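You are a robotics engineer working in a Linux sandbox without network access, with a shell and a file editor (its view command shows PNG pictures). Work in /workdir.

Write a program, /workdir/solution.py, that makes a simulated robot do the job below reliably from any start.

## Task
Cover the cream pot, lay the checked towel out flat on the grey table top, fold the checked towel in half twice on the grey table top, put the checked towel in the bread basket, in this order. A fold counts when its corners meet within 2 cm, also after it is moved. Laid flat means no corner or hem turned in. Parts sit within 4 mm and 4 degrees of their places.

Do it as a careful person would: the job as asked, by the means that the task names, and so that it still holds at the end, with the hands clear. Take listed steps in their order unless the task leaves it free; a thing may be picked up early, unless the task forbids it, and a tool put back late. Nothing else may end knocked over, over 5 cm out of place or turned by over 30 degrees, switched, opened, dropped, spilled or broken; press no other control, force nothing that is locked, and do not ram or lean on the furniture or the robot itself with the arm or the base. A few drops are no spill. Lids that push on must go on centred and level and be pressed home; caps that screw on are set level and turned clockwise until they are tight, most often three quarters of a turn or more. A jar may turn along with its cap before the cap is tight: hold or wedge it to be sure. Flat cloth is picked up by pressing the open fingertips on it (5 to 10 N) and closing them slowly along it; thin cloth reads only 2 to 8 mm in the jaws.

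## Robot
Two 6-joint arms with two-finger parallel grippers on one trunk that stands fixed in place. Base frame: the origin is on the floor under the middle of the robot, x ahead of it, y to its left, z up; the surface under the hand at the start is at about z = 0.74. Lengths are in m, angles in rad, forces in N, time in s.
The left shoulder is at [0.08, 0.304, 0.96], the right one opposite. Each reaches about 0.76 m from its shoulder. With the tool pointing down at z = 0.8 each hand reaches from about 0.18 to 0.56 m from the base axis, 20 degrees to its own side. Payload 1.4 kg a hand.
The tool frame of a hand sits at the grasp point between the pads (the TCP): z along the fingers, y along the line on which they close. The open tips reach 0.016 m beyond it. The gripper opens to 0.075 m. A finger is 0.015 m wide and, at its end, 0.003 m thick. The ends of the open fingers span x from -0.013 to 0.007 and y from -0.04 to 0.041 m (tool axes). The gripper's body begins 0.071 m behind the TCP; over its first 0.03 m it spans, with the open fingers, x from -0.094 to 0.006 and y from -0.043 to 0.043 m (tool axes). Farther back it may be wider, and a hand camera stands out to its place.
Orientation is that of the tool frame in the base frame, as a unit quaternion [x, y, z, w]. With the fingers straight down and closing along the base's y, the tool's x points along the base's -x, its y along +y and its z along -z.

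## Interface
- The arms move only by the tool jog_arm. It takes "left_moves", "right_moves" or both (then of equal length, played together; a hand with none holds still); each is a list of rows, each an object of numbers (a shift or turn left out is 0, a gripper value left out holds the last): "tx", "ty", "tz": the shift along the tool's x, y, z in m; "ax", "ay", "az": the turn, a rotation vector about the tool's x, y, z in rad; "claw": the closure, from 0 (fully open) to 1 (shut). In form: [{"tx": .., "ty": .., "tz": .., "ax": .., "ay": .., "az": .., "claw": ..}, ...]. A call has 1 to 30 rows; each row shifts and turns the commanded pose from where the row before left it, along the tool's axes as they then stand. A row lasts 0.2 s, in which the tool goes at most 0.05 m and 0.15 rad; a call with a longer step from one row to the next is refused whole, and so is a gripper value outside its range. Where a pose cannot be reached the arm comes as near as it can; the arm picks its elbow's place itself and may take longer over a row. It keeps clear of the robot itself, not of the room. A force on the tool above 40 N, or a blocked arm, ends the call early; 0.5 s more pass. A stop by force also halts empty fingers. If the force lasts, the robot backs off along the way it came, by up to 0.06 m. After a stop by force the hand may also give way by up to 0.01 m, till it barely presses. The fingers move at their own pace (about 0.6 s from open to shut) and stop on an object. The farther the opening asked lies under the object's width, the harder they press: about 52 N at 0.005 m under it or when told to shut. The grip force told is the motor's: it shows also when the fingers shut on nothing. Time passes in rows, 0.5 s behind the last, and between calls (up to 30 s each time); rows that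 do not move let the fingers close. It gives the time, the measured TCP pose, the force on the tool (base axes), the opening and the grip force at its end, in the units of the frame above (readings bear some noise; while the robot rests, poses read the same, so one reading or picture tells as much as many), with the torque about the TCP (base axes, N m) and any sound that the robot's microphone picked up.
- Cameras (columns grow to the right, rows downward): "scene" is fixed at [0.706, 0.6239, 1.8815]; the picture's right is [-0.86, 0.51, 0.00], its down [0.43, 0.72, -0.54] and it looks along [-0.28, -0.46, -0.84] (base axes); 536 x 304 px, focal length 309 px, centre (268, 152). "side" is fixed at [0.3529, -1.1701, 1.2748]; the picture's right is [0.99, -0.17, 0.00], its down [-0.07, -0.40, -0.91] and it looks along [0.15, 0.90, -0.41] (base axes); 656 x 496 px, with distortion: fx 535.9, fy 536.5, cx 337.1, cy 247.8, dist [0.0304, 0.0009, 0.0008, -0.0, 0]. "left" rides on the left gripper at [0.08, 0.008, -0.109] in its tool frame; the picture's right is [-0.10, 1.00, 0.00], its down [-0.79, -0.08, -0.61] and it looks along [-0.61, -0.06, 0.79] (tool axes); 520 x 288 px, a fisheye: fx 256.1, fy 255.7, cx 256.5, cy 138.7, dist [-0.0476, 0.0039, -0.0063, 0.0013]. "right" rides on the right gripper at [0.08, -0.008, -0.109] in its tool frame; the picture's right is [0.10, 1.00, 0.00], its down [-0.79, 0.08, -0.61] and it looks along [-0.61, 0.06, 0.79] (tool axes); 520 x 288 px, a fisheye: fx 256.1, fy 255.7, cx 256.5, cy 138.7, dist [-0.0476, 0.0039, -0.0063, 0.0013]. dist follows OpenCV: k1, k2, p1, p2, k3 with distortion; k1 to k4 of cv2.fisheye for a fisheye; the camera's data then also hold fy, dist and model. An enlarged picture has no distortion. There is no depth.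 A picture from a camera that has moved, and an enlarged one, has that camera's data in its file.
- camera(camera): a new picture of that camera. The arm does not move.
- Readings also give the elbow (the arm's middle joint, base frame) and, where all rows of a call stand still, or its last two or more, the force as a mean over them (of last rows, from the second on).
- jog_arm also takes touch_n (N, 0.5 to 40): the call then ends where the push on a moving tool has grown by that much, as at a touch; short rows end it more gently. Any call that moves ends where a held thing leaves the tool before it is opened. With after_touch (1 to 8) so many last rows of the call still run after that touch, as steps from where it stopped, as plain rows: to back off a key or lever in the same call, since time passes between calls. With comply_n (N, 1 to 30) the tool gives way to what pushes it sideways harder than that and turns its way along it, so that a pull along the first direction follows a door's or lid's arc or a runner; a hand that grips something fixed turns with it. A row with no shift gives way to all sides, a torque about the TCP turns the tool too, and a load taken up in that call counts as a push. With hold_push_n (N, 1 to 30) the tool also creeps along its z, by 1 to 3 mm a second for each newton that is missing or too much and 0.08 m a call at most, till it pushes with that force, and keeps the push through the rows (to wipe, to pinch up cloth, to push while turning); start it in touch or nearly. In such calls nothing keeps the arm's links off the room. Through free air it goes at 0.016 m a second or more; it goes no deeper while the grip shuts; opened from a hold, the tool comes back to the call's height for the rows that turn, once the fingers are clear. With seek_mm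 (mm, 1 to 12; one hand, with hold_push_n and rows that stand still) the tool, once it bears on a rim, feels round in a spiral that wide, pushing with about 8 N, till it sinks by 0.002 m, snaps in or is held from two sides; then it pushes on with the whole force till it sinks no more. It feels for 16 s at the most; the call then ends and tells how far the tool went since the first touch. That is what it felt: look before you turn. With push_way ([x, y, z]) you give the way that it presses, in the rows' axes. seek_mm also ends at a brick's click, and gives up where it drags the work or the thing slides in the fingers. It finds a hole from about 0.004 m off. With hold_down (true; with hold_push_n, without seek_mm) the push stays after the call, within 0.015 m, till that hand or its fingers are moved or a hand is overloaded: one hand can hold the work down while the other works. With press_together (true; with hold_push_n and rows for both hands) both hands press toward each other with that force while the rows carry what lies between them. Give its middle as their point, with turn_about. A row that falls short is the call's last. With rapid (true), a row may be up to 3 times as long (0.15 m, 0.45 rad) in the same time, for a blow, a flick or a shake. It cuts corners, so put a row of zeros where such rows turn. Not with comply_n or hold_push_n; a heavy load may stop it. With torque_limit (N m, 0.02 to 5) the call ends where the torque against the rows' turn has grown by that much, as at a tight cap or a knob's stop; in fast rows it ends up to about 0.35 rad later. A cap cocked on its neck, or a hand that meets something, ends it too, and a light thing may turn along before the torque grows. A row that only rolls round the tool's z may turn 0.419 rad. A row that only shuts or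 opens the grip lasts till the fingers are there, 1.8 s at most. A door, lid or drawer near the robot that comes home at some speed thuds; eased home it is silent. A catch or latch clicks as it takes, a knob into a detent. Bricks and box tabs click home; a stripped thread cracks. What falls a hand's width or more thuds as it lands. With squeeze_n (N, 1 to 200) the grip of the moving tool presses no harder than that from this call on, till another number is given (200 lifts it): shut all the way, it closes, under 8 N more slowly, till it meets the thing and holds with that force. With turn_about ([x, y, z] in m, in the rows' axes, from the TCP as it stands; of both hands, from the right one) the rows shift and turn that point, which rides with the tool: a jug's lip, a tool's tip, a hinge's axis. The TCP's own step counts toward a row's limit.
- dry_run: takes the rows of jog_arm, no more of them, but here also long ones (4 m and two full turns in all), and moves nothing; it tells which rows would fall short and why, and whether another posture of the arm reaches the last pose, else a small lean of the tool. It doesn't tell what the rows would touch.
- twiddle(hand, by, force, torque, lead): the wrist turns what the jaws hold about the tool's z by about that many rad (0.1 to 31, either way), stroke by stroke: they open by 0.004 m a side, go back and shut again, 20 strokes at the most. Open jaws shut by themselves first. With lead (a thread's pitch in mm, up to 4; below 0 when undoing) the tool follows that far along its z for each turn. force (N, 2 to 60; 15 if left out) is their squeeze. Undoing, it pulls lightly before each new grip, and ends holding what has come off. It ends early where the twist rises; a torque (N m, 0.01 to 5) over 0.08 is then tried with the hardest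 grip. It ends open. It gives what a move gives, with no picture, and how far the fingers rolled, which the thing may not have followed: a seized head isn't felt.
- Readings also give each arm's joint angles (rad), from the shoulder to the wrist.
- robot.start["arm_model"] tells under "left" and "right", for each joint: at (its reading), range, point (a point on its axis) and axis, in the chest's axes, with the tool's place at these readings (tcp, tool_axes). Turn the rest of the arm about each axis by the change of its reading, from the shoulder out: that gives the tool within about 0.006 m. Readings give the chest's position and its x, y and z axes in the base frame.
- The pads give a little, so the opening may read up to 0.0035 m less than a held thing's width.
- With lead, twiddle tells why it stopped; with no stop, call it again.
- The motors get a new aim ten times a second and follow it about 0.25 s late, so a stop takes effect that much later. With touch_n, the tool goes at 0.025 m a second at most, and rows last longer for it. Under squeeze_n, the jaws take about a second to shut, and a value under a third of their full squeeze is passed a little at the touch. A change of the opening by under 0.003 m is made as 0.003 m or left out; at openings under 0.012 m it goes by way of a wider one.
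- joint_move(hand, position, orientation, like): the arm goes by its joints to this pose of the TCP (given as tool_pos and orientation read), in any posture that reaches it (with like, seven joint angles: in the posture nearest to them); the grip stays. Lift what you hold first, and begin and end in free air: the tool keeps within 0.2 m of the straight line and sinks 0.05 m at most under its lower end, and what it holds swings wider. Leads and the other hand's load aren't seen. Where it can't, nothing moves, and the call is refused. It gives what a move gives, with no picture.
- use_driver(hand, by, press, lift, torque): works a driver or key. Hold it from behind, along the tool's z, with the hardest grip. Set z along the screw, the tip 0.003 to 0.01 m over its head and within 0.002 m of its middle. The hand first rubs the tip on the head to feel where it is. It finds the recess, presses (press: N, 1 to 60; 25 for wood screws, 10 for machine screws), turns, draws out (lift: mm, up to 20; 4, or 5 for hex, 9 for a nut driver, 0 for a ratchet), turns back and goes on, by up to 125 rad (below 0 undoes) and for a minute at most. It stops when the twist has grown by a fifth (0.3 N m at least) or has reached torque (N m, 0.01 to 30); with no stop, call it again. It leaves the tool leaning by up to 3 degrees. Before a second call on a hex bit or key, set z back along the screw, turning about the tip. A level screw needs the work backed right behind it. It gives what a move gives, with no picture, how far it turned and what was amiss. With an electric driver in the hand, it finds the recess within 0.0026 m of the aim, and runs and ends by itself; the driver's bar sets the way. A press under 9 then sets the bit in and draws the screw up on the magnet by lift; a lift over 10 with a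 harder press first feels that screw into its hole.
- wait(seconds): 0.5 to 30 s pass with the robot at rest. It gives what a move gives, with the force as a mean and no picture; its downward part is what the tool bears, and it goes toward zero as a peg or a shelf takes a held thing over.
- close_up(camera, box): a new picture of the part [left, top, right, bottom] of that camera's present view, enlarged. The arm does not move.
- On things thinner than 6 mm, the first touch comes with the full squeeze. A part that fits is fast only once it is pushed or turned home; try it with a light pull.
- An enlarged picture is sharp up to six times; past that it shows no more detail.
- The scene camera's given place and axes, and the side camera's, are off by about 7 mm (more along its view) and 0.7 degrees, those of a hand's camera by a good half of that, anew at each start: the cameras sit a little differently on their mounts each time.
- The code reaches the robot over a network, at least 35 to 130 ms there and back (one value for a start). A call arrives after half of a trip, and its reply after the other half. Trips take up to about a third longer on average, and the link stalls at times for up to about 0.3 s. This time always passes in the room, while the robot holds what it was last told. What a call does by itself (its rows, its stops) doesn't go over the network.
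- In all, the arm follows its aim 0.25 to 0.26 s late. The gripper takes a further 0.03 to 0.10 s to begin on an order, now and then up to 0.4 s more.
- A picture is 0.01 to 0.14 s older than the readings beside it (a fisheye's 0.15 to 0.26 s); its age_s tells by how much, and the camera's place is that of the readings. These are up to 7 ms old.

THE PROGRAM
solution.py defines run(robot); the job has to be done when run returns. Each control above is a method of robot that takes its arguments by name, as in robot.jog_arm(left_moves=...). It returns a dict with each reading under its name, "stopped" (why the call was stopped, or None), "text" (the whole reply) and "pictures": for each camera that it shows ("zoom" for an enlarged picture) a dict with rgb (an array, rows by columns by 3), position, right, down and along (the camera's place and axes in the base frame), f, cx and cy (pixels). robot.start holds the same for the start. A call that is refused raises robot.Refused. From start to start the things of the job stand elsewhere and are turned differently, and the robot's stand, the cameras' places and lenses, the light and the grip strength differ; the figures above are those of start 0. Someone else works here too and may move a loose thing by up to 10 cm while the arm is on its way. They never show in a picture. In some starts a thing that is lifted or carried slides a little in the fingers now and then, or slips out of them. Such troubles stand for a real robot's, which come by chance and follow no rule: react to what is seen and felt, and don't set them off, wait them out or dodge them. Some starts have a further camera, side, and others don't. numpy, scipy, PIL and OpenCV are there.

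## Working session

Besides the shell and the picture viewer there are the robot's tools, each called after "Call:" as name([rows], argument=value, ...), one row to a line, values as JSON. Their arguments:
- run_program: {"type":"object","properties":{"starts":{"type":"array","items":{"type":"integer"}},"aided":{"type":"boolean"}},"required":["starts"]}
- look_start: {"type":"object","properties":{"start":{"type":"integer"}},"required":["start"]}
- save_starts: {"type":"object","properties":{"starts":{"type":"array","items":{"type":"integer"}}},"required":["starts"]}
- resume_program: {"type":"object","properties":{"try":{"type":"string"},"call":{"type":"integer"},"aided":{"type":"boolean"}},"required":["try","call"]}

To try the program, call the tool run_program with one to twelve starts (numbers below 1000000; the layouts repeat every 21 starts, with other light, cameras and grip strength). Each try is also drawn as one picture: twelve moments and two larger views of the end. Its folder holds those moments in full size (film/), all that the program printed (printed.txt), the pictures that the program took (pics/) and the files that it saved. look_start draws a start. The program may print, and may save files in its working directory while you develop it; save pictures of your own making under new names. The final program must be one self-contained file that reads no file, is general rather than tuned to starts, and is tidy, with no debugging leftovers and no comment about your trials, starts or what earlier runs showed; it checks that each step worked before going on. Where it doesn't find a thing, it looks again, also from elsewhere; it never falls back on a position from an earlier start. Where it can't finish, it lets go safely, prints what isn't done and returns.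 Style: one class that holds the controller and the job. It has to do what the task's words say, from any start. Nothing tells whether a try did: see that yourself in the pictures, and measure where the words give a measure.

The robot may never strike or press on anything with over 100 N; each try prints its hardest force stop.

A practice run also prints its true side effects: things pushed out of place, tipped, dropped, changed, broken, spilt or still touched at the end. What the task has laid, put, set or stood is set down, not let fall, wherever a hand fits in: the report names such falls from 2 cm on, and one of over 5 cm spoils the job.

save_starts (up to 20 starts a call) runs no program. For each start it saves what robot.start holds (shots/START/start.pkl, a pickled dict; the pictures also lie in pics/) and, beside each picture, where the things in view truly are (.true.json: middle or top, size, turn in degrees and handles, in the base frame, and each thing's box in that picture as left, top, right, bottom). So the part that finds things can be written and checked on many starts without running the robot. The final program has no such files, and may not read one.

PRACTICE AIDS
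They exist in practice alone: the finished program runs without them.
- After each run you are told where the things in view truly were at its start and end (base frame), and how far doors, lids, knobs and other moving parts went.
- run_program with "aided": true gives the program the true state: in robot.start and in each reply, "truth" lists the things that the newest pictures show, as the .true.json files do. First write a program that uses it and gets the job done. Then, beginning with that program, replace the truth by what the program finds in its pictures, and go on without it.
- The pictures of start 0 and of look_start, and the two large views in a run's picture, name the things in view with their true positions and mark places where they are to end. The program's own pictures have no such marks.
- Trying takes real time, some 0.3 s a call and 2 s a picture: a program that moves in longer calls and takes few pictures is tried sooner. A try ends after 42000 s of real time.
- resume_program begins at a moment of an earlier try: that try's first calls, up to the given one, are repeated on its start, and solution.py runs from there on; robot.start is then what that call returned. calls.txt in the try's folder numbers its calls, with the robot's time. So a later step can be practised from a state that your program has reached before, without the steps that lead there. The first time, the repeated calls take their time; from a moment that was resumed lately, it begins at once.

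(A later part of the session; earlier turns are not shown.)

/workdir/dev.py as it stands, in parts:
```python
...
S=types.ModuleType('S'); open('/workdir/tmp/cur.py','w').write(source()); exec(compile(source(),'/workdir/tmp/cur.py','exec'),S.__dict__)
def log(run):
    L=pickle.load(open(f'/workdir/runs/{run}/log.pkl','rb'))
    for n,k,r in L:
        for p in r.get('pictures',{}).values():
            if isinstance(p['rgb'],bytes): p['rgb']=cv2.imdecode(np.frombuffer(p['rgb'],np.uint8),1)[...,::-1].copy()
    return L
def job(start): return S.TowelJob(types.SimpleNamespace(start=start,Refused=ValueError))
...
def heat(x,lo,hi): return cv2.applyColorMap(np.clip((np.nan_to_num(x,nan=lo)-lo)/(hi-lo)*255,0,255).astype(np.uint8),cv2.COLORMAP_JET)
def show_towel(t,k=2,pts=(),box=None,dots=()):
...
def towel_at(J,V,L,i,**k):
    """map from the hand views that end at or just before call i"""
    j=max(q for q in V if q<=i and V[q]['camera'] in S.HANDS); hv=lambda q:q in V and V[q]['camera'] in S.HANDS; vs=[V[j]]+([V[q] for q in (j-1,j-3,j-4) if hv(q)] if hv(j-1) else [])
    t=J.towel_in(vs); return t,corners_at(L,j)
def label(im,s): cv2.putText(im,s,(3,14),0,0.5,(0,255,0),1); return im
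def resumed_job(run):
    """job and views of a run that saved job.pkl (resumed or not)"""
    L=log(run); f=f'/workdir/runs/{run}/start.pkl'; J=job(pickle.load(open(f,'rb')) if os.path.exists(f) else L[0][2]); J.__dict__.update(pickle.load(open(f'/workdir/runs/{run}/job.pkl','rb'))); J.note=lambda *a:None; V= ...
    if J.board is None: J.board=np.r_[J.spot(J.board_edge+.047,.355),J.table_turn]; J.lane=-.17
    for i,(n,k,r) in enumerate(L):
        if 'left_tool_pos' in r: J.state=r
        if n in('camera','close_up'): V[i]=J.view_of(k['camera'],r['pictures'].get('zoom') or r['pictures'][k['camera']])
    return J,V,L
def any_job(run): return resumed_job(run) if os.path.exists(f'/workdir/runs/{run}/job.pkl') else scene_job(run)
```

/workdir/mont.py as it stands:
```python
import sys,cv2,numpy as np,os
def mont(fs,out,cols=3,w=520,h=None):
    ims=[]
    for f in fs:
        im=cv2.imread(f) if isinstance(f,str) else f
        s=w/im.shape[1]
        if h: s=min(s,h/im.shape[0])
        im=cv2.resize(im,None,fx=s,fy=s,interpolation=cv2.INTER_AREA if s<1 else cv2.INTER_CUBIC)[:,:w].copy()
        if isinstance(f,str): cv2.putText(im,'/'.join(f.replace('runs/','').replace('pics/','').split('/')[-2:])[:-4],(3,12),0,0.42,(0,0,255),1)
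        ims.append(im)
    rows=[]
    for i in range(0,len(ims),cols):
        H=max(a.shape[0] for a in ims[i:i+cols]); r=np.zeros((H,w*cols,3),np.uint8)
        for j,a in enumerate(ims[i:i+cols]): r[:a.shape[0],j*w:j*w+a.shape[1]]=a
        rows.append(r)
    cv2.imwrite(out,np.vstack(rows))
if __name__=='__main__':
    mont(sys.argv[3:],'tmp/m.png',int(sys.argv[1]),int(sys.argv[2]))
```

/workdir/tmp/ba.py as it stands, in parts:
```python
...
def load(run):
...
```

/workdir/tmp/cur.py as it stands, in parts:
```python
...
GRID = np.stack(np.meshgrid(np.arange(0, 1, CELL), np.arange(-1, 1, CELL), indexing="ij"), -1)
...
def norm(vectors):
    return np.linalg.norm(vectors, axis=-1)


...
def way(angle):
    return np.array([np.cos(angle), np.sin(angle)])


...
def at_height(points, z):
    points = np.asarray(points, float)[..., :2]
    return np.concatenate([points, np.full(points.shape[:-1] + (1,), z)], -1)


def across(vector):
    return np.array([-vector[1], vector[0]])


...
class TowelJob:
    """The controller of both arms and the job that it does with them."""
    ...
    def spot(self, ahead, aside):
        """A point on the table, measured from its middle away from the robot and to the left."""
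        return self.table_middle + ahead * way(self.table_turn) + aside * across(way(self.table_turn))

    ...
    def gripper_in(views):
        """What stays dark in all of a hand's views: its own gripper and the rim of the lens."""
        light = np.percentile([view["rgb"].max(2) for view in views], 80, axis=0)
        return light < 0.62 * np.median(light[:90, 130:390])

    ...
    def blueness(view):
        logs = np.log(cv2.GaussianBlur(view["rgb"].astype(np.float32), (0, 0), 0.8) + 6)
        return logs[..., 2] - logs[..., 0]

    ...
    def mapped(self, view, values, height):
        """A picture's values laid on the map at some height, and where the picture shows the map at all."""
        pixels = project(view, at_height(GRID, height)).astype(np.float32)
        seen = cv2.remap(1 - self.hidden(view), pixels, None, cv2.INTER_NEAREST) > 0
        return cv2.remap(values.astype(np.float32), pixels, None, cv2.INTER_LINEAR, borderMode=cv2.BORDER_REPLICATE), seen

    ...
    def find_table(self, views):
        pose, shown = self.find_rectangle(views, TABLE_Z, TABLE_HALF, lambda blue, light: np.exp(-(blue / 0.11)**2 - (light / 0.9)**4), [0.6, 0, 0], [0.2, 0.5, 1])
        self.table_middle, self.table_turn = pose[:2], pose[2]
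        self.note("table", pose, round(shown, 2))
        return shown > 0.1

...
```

```bash
cd /workdir && for f in runs/06[17]*/out.txt; do grep -A1 -m1 " table " $f | tr '\n' ' ' | sed -e 's/\[25[^]]*\]//g' | cut -c1-110; echo; done; cat > tmp/tb.py <<'EOF'
import sys; sys.path.insert(0,'.')
from dev import *
ims=[]; D={}
for run in ('067_start147','067_start165','061_start141','067_start157'):
    J,V,L=resumed_job(run); views=[V[i] for i in sorted(V) if i<=25]; D[run]=(J.__dict__.copy(),views)
    D[run][0].pop('note'); D[run][0].pop('robot')
    votes,weights=0,.2
    for view in views:
        blue,seen=J.mapped(view,J.blueness(view),.74); light=J.mapped(view,np.log(view['rgb'].mean(2)+6),.74)[0]
        bare=seen&(S.norm(S.GRID-[.5,.05])<.2)&(abs(blue-.15)<.35)
        if bare.sum()>500:
            w=seen*(.3/S.norm(S.at_height(S.GRID,.74)-view['position'])); b,l=blue-np.median(blue[bare]),light-np.median(light[bare])
            vote=np.exp(-(b/.11)**2-(l/.9)**4); w*=2-1.5*vote; votes,weights=votes+w*(2*vote-1),weights+w
    im=heat(votes/weights,-1,1)
    T=[t for n,k,r in L for t in r.get('truth',[]) if t['name']=='grey table top'][0]
    for mid,turn,col in ((J.table_middle,J.table_turn,(255,255,255)),(np.array(T['top'][:2]),0,(0,0,0))):
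        C=mid+(S.SIGNS*S.TABLE_HALF)@np.array([S.way(turn),S.across(S.way(turn))]); cv2.polylines(im,[((C-S.GRID[0,0])/S.CELL)[:,::-1].astype(np.int32)],True,col,1)
    ims.append(im[::-1,::-1][:,100:900].copy())
mont(ims,'tmp/m.png',2,800)
EOF
OMP_NUM_THREADS=1 python3 tmp/tb.py
```

```text
 table [ 0.495 -0.032 -0.003] 0.19    ERR [10.    -7.    -0.193] 

 table [ 0.621 -0.171 -0.002] 0.25    ERR [-14.      4.     -0.096] 

 table [ 0.525 -0.373 -0.01 ] 0.25    ERR [-10.      2.     -0.578] 

 table [ 0.575 -0.218  0.003] 0.25    ERR [-10.      7.      0.193] 

 table [ 0.579 -0.216  0.003] 0.25    ERR [-6.     9.     0.193] 

 table [ 0.574 -0.128 -0.012] 0.23    ERR [-11.     -3.     -0.674] 

 table [ 0.522 -0.069 -0.002] 0.18    ERR [-13.      6.     -0.096] 

 table [ 0.498 -0.13   0.035] 0.13    ERR [13.    -5.     2.022] 

 table [ 0.577 -0.02   0.003] 0.26    ERR [-8.     5.     0.193] 

 table [ 0.575 -0.222 -0.007] 0.2    ERR [-10.      3.     -0.385] 

 table [ 0.525 -0.171 -0.002] 0.23    ERR [-10.      4.     -0.096] 

 table [ 0.574 -0.122 -0.012] 0.22    ERR [-11.      3.     -0.674] 

 table [ 0.487 -0.027 -0.02 ] 0.17    ERR [ 2.    -2.    -1.156] 

 table [ 0.576 -0.223 -0.007] 0.28    ERR [-9.     2.    -0.385] 

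 table [0.567 0.394 0.771] 0.14    ERR [-6.  -2.  -0.8] 

 table [ 0.575 -0.118  0.002] 0.28    ERR [-10.      7.      0.096] 

 table [ 0.524 -0.38  -0.01 ] 0.21    ERR [-11.     -5.     -0.578] 

 table [ 0.576 -0.124 -0.012] 0.24    ERR [-9.     1.    -0.674] 

 table [ 0.575 -0.127 -0.005] 0.23    ERR [-10.     -2.     -0.289] 

 table [ 0.573 -0.217 -0.002] 0.23    ERR [-12.      8.     -0.096] 

 table [ 0.525 -0.167 -0.   ] 0.26    ERR [-10.   8.  -0.] 

 table [ 0.575 -0.022  0.003] 0.25    ERR [-10.      3.      0.193] 

 table [ 0.486 -0.118 -0.024] 0.15    ERR [ 1.     7.    -1.348] 

 table [ 0.527 -0.169 -0.007] 0.22    ERR [-8.     6.    -0.385] 
```

View /workdir/tmp/m.png

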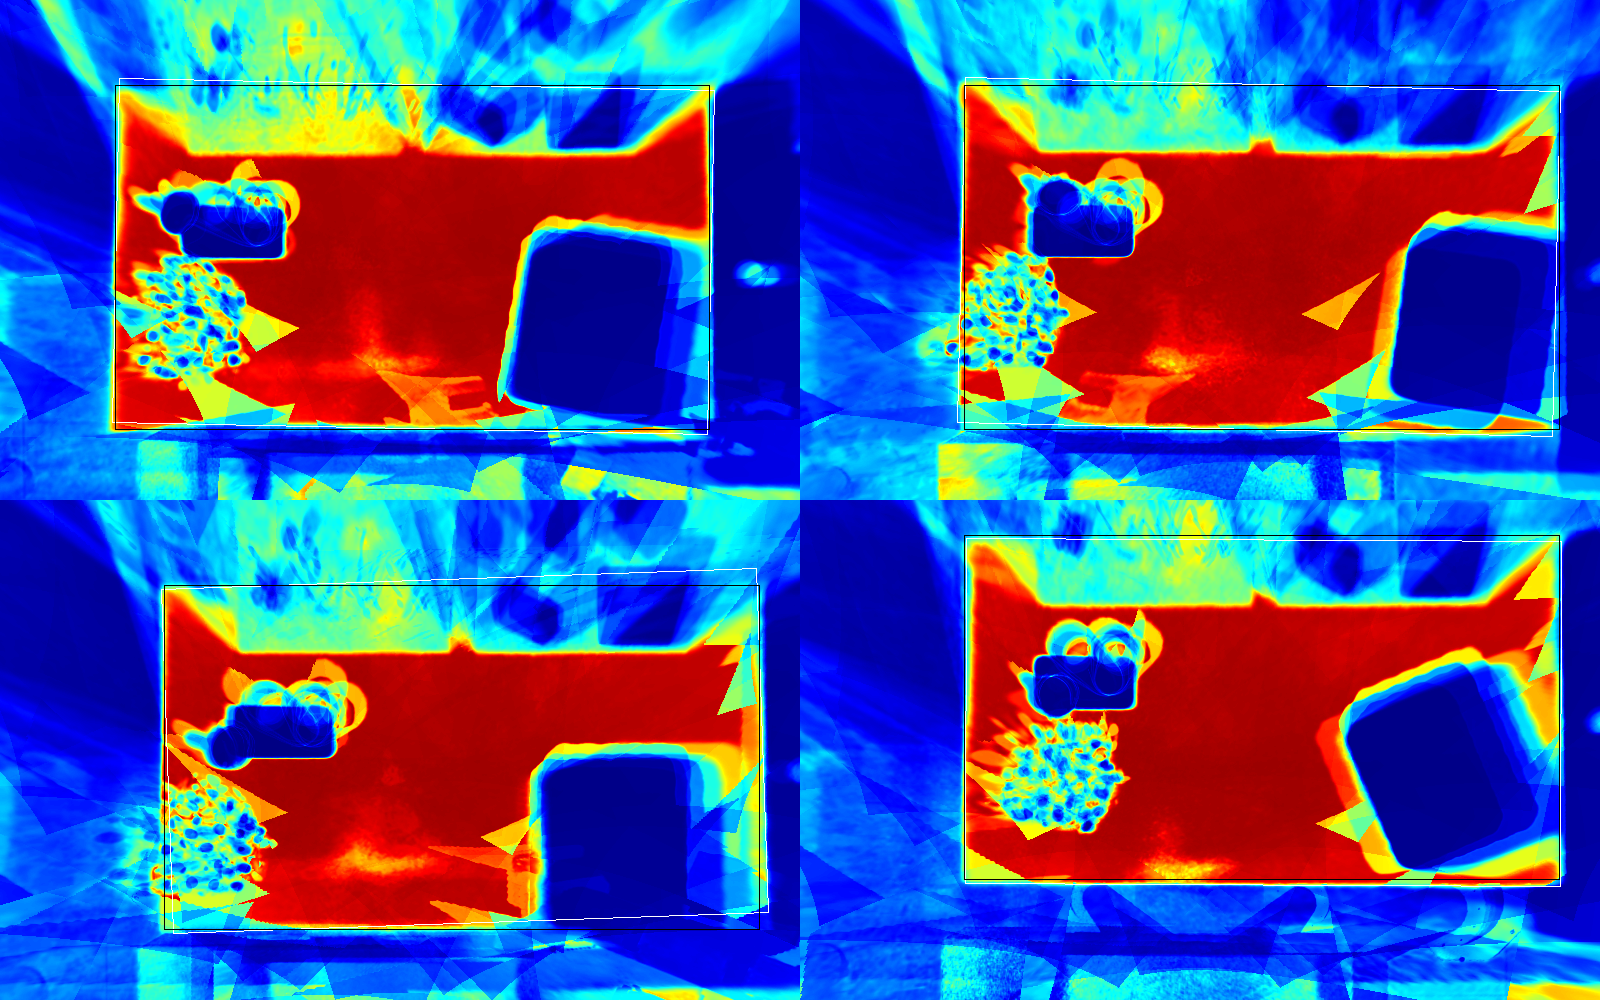

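```bash
cd /workdir && cat > tmp/tb0.py <<'EOF'
import sys; sys.path.insert(0,'.')
from dev import *
D={}
for d in sorted(glob.glob('runs/06[17]_start*')):
    run=d[5:]
    if not os.path.exists(d+'/job.pkl'): continue
    J,V,L=resumed_job(run); T=[t for n,k,r in L for t in r.get('truth',[]) if t['name']=='grey table top'][0]; B=[t for n,k,r in L for t in r.get('truth',[]) if t['name']=='basket'][0]
    D[run]=({k:v for k,v in J.__dict__.items() if k not in('note','robot','state')},[V[i] for i in sorted(V) if i<=25],np.r_[T['top'][:2],np.radians(T['yaw']+90)],np.r_[B['top'][:2],np.radians(B['yaw']+90)])
pickle.dump(D,open('tmp/surveys.pkl','wb')); print(len(D))
EOF
OMP_NUM_THREADS=1 python3 tmp/tb0.py
cat > tmp/tb1.py <<'EOF'
import sys; sys.path.insert(0,'.')
from dev import *
D=pickle.load(open('tmp/surveys.pkl','rb')); mode=sys.argv[1]
for run,(d,views,T,B) in D.items():
    if len(sys.argv)>2 and not (T[0]<.5 or run[-3:] in ('157','130','150','128')): continue
    J=S.TowelJob.__new__(S.TowelJob); J.__dict__.update(d); J.note=lambda *a:None
    if mode=='grip':
        G={h:S.ndimage.binary_dilation(J.gripper_in([v for v in views if v['camera']==h]),iterations=4) for h in S.HANDS}; hid=J.hidden
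        J.hidden=lambda v,f=False:hid(v,f)|(G[v['camera']] if v['camera'] in G else 0)
    if mode=='dark':
        hid=J.hidden; J.hidden=lambda v,f=False:hid(v,f)|S.ndimage.binary_dilation(v['rgb'].max(2)<.4*np.median(v['rgb'].max(2)),iterations=2).astype(np.uint8)
    J.find_table(views); print(mode,run,T[:2],((np.r_[J.table_middle,J.table_turn]-T)*[1000,1000,57.3]).round(1),flush=True)
EOF
(OMP_NUM_THREADS=1 python3 tmp/tb1.py grip 1 > tmp/o1.txt 2>&1 &  OMP_NUM_THREADS=1 python3 tmp/tb1.py dark 1 > tmp/o2.txt 2>&1; wait); cat tmp/o1.txt tmp/o2.txt
```

```text
23
grip 061_start126 [ 0.485 -0.025] [ 9.  -7.   0.2]
grip 061_start128 [ 0.635 -0.175] [-14.    4.   -0.1]
grip 061_start130 [ 0.535 -0.375] [-10.    2.   -0.7]
grip 061_start141 [ 0.485 -0.125] [ 8.  -8.   1.3]
grip 067_start147 [ 0.485 -0.025] [ 2. -2. -1.]
grip 067_start150 [0.573 0.396] [-7.  -3.  -0.6]
grip 067_start157 [ 0.585 -0.125] [-10.   -1.   -0.4]
grip 067_start165 [ 0.485 -0.125] [ 3.   6.  -1.2]
dark 061_start126 [ 0.485 -0.025] [12.  -4.  -0.3]
dark 061_start128 [ 0.635 -0.175] [-14.    2.   -0.1]
dark 061_start130 [ 0.535 -0.375] [-10.    2.   -0.3]
dark 061_start141 [ 0.485 -0.125] [4.  5.  0.6]
dark 067_start147 [ 0.485 -0.025] [ 8. -4. -0.]
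dark 067_start150 [0.573 0.396] [-8.  -3.  -0.2]
dark 067_start157 [ 0.585 -0.125] [-10.    0.   -0.4]
dark 067_start165 [ 0.485 -0.125] [ 4.   6.  -1.1]
```

```bash
cd /workdir && cat > tmp/tb2.py <<'EOF'
import sys; sys.path.insert(0,'.')
from dev import *
ims=[]
for run,calls in (('067_start147',(259,283,360)),('067_start165',(325,403,480))):
    J,V,L=resumed_job(run)
    for i in calls:
        t,C=towel_at(J,V,L,i); E=[J.spot(-.345,y) for y in np.linspace(0,.59,8)]+[np.array([.135,y]) for y in np.linspace(-.1,.5,25)]
        ims.append(label(show_towel(t,k=2,pts=C,dots=E[:8],box=[[.06,-.12],[.54,.62]]),f'{run[-3:]}:{i} a={t.area:.2f}'))
mont(ims,'tmp/m.png',2,780)
EOF
OMP_NUM_THREADS=1 python3 tmp/tb2.py
```

```text
(no output)
```

View /workdir/tmp/m.png

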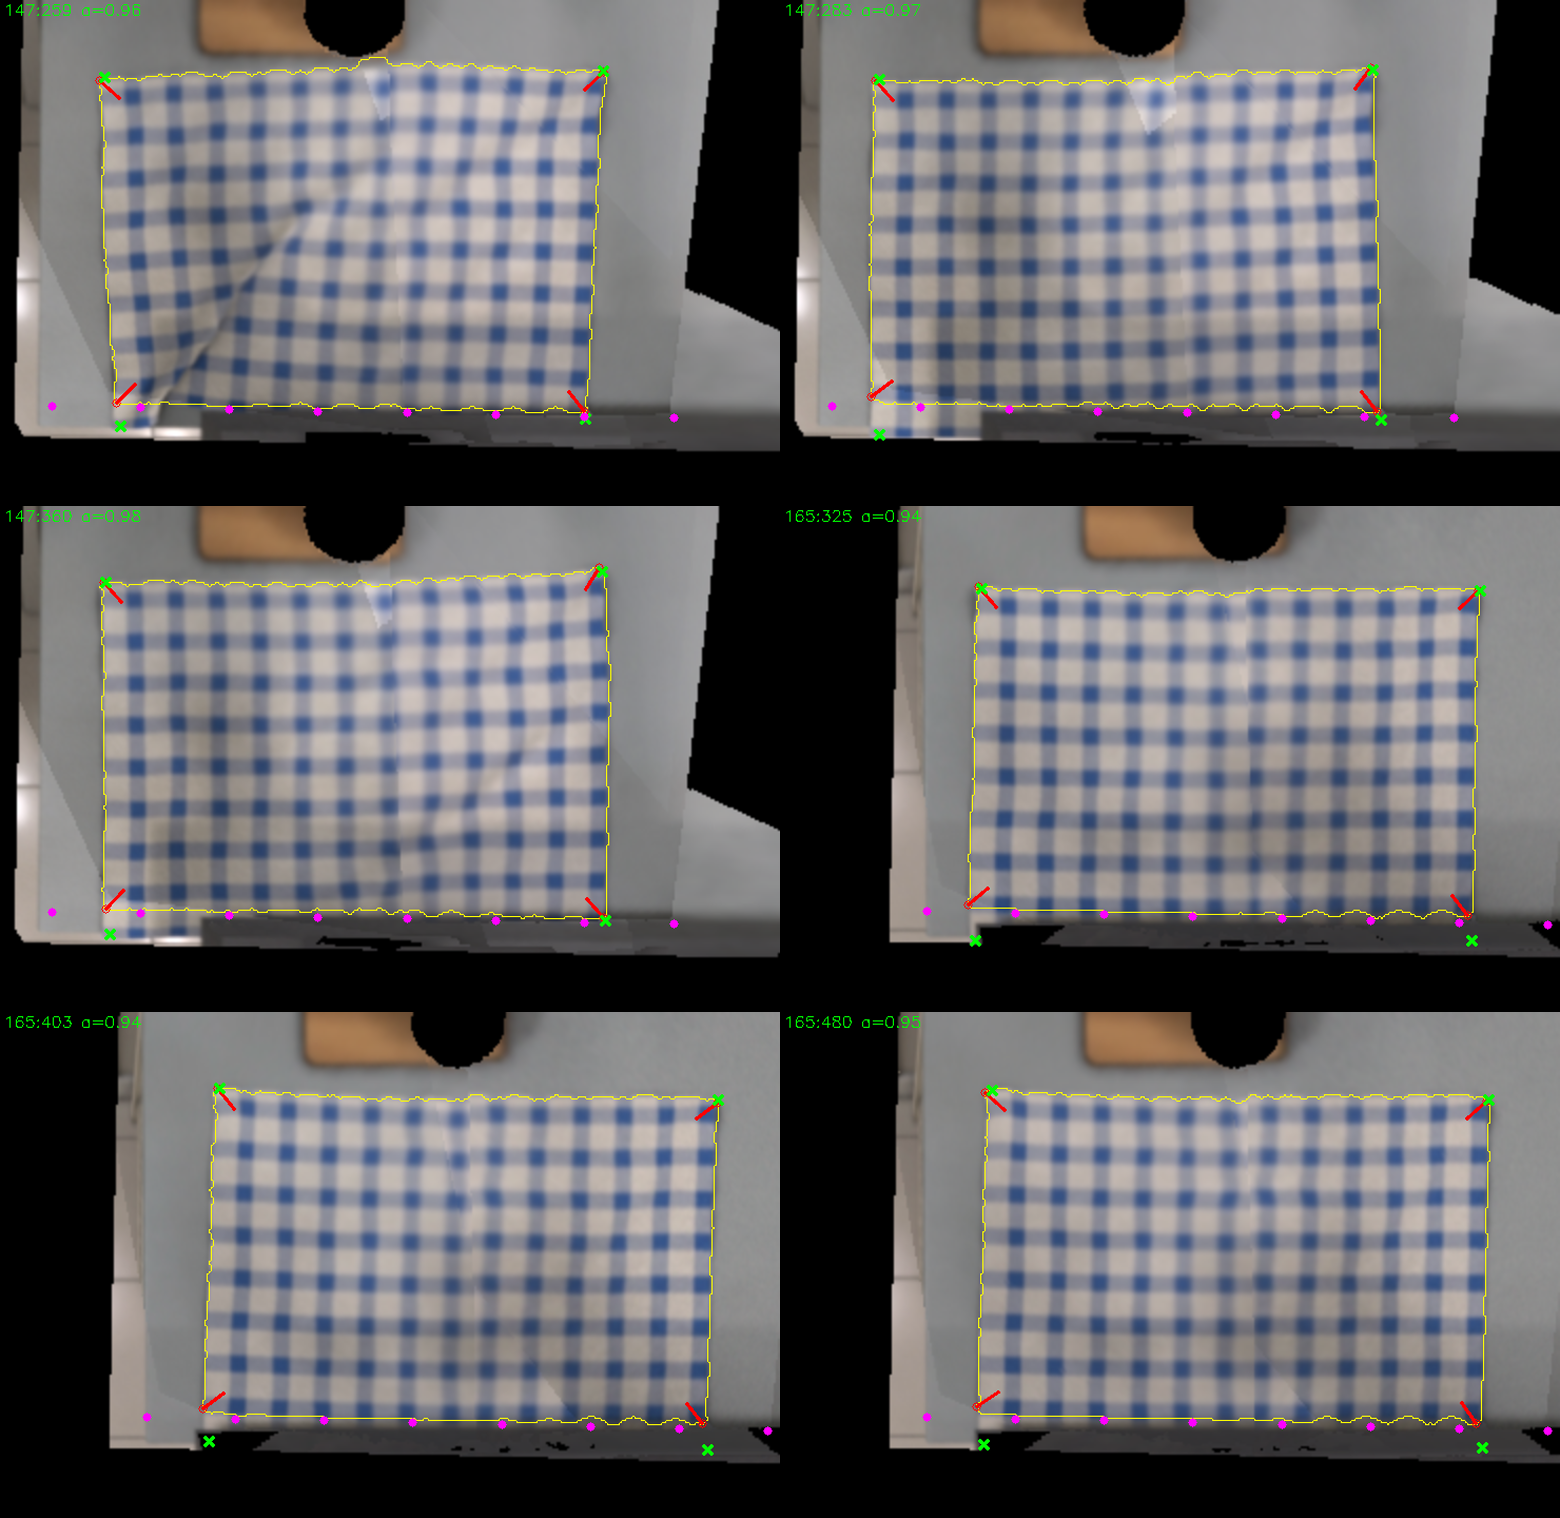

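```bash
cd /workdir && cat > tmp/tr.py <<'EOF'
import sys; sys.path.insert(0,'.')
from dev import *
ims=[]
for s,calls in ((166,(379,428,477)),(155,(106,)),(157,(404,466)),(158,(398,)),(160,(369,))):
    J,V,L=any_job(f'067_start{s}')
    for i in calls:
        j=max(q for q in V if q<=i+1 and V[q]['camera']=='scene'); ims.append(label(V[j]['rgb'][...,::-1].copy(),f'{s}:{j}'))
        t,C=towel_at(J,V,L,i); ims.append(label(show_towel(t,pts=C,k=1,box=[[.15,-.6],[.7,.5]]),f'{s}:{i} a={t.area:.2f}'))
mont(ims,'tmp/m.png',4,390)
EOF
OMP_NUM_THREADS=1 python3 tmp/tr.py
```

```text
(no output)
```

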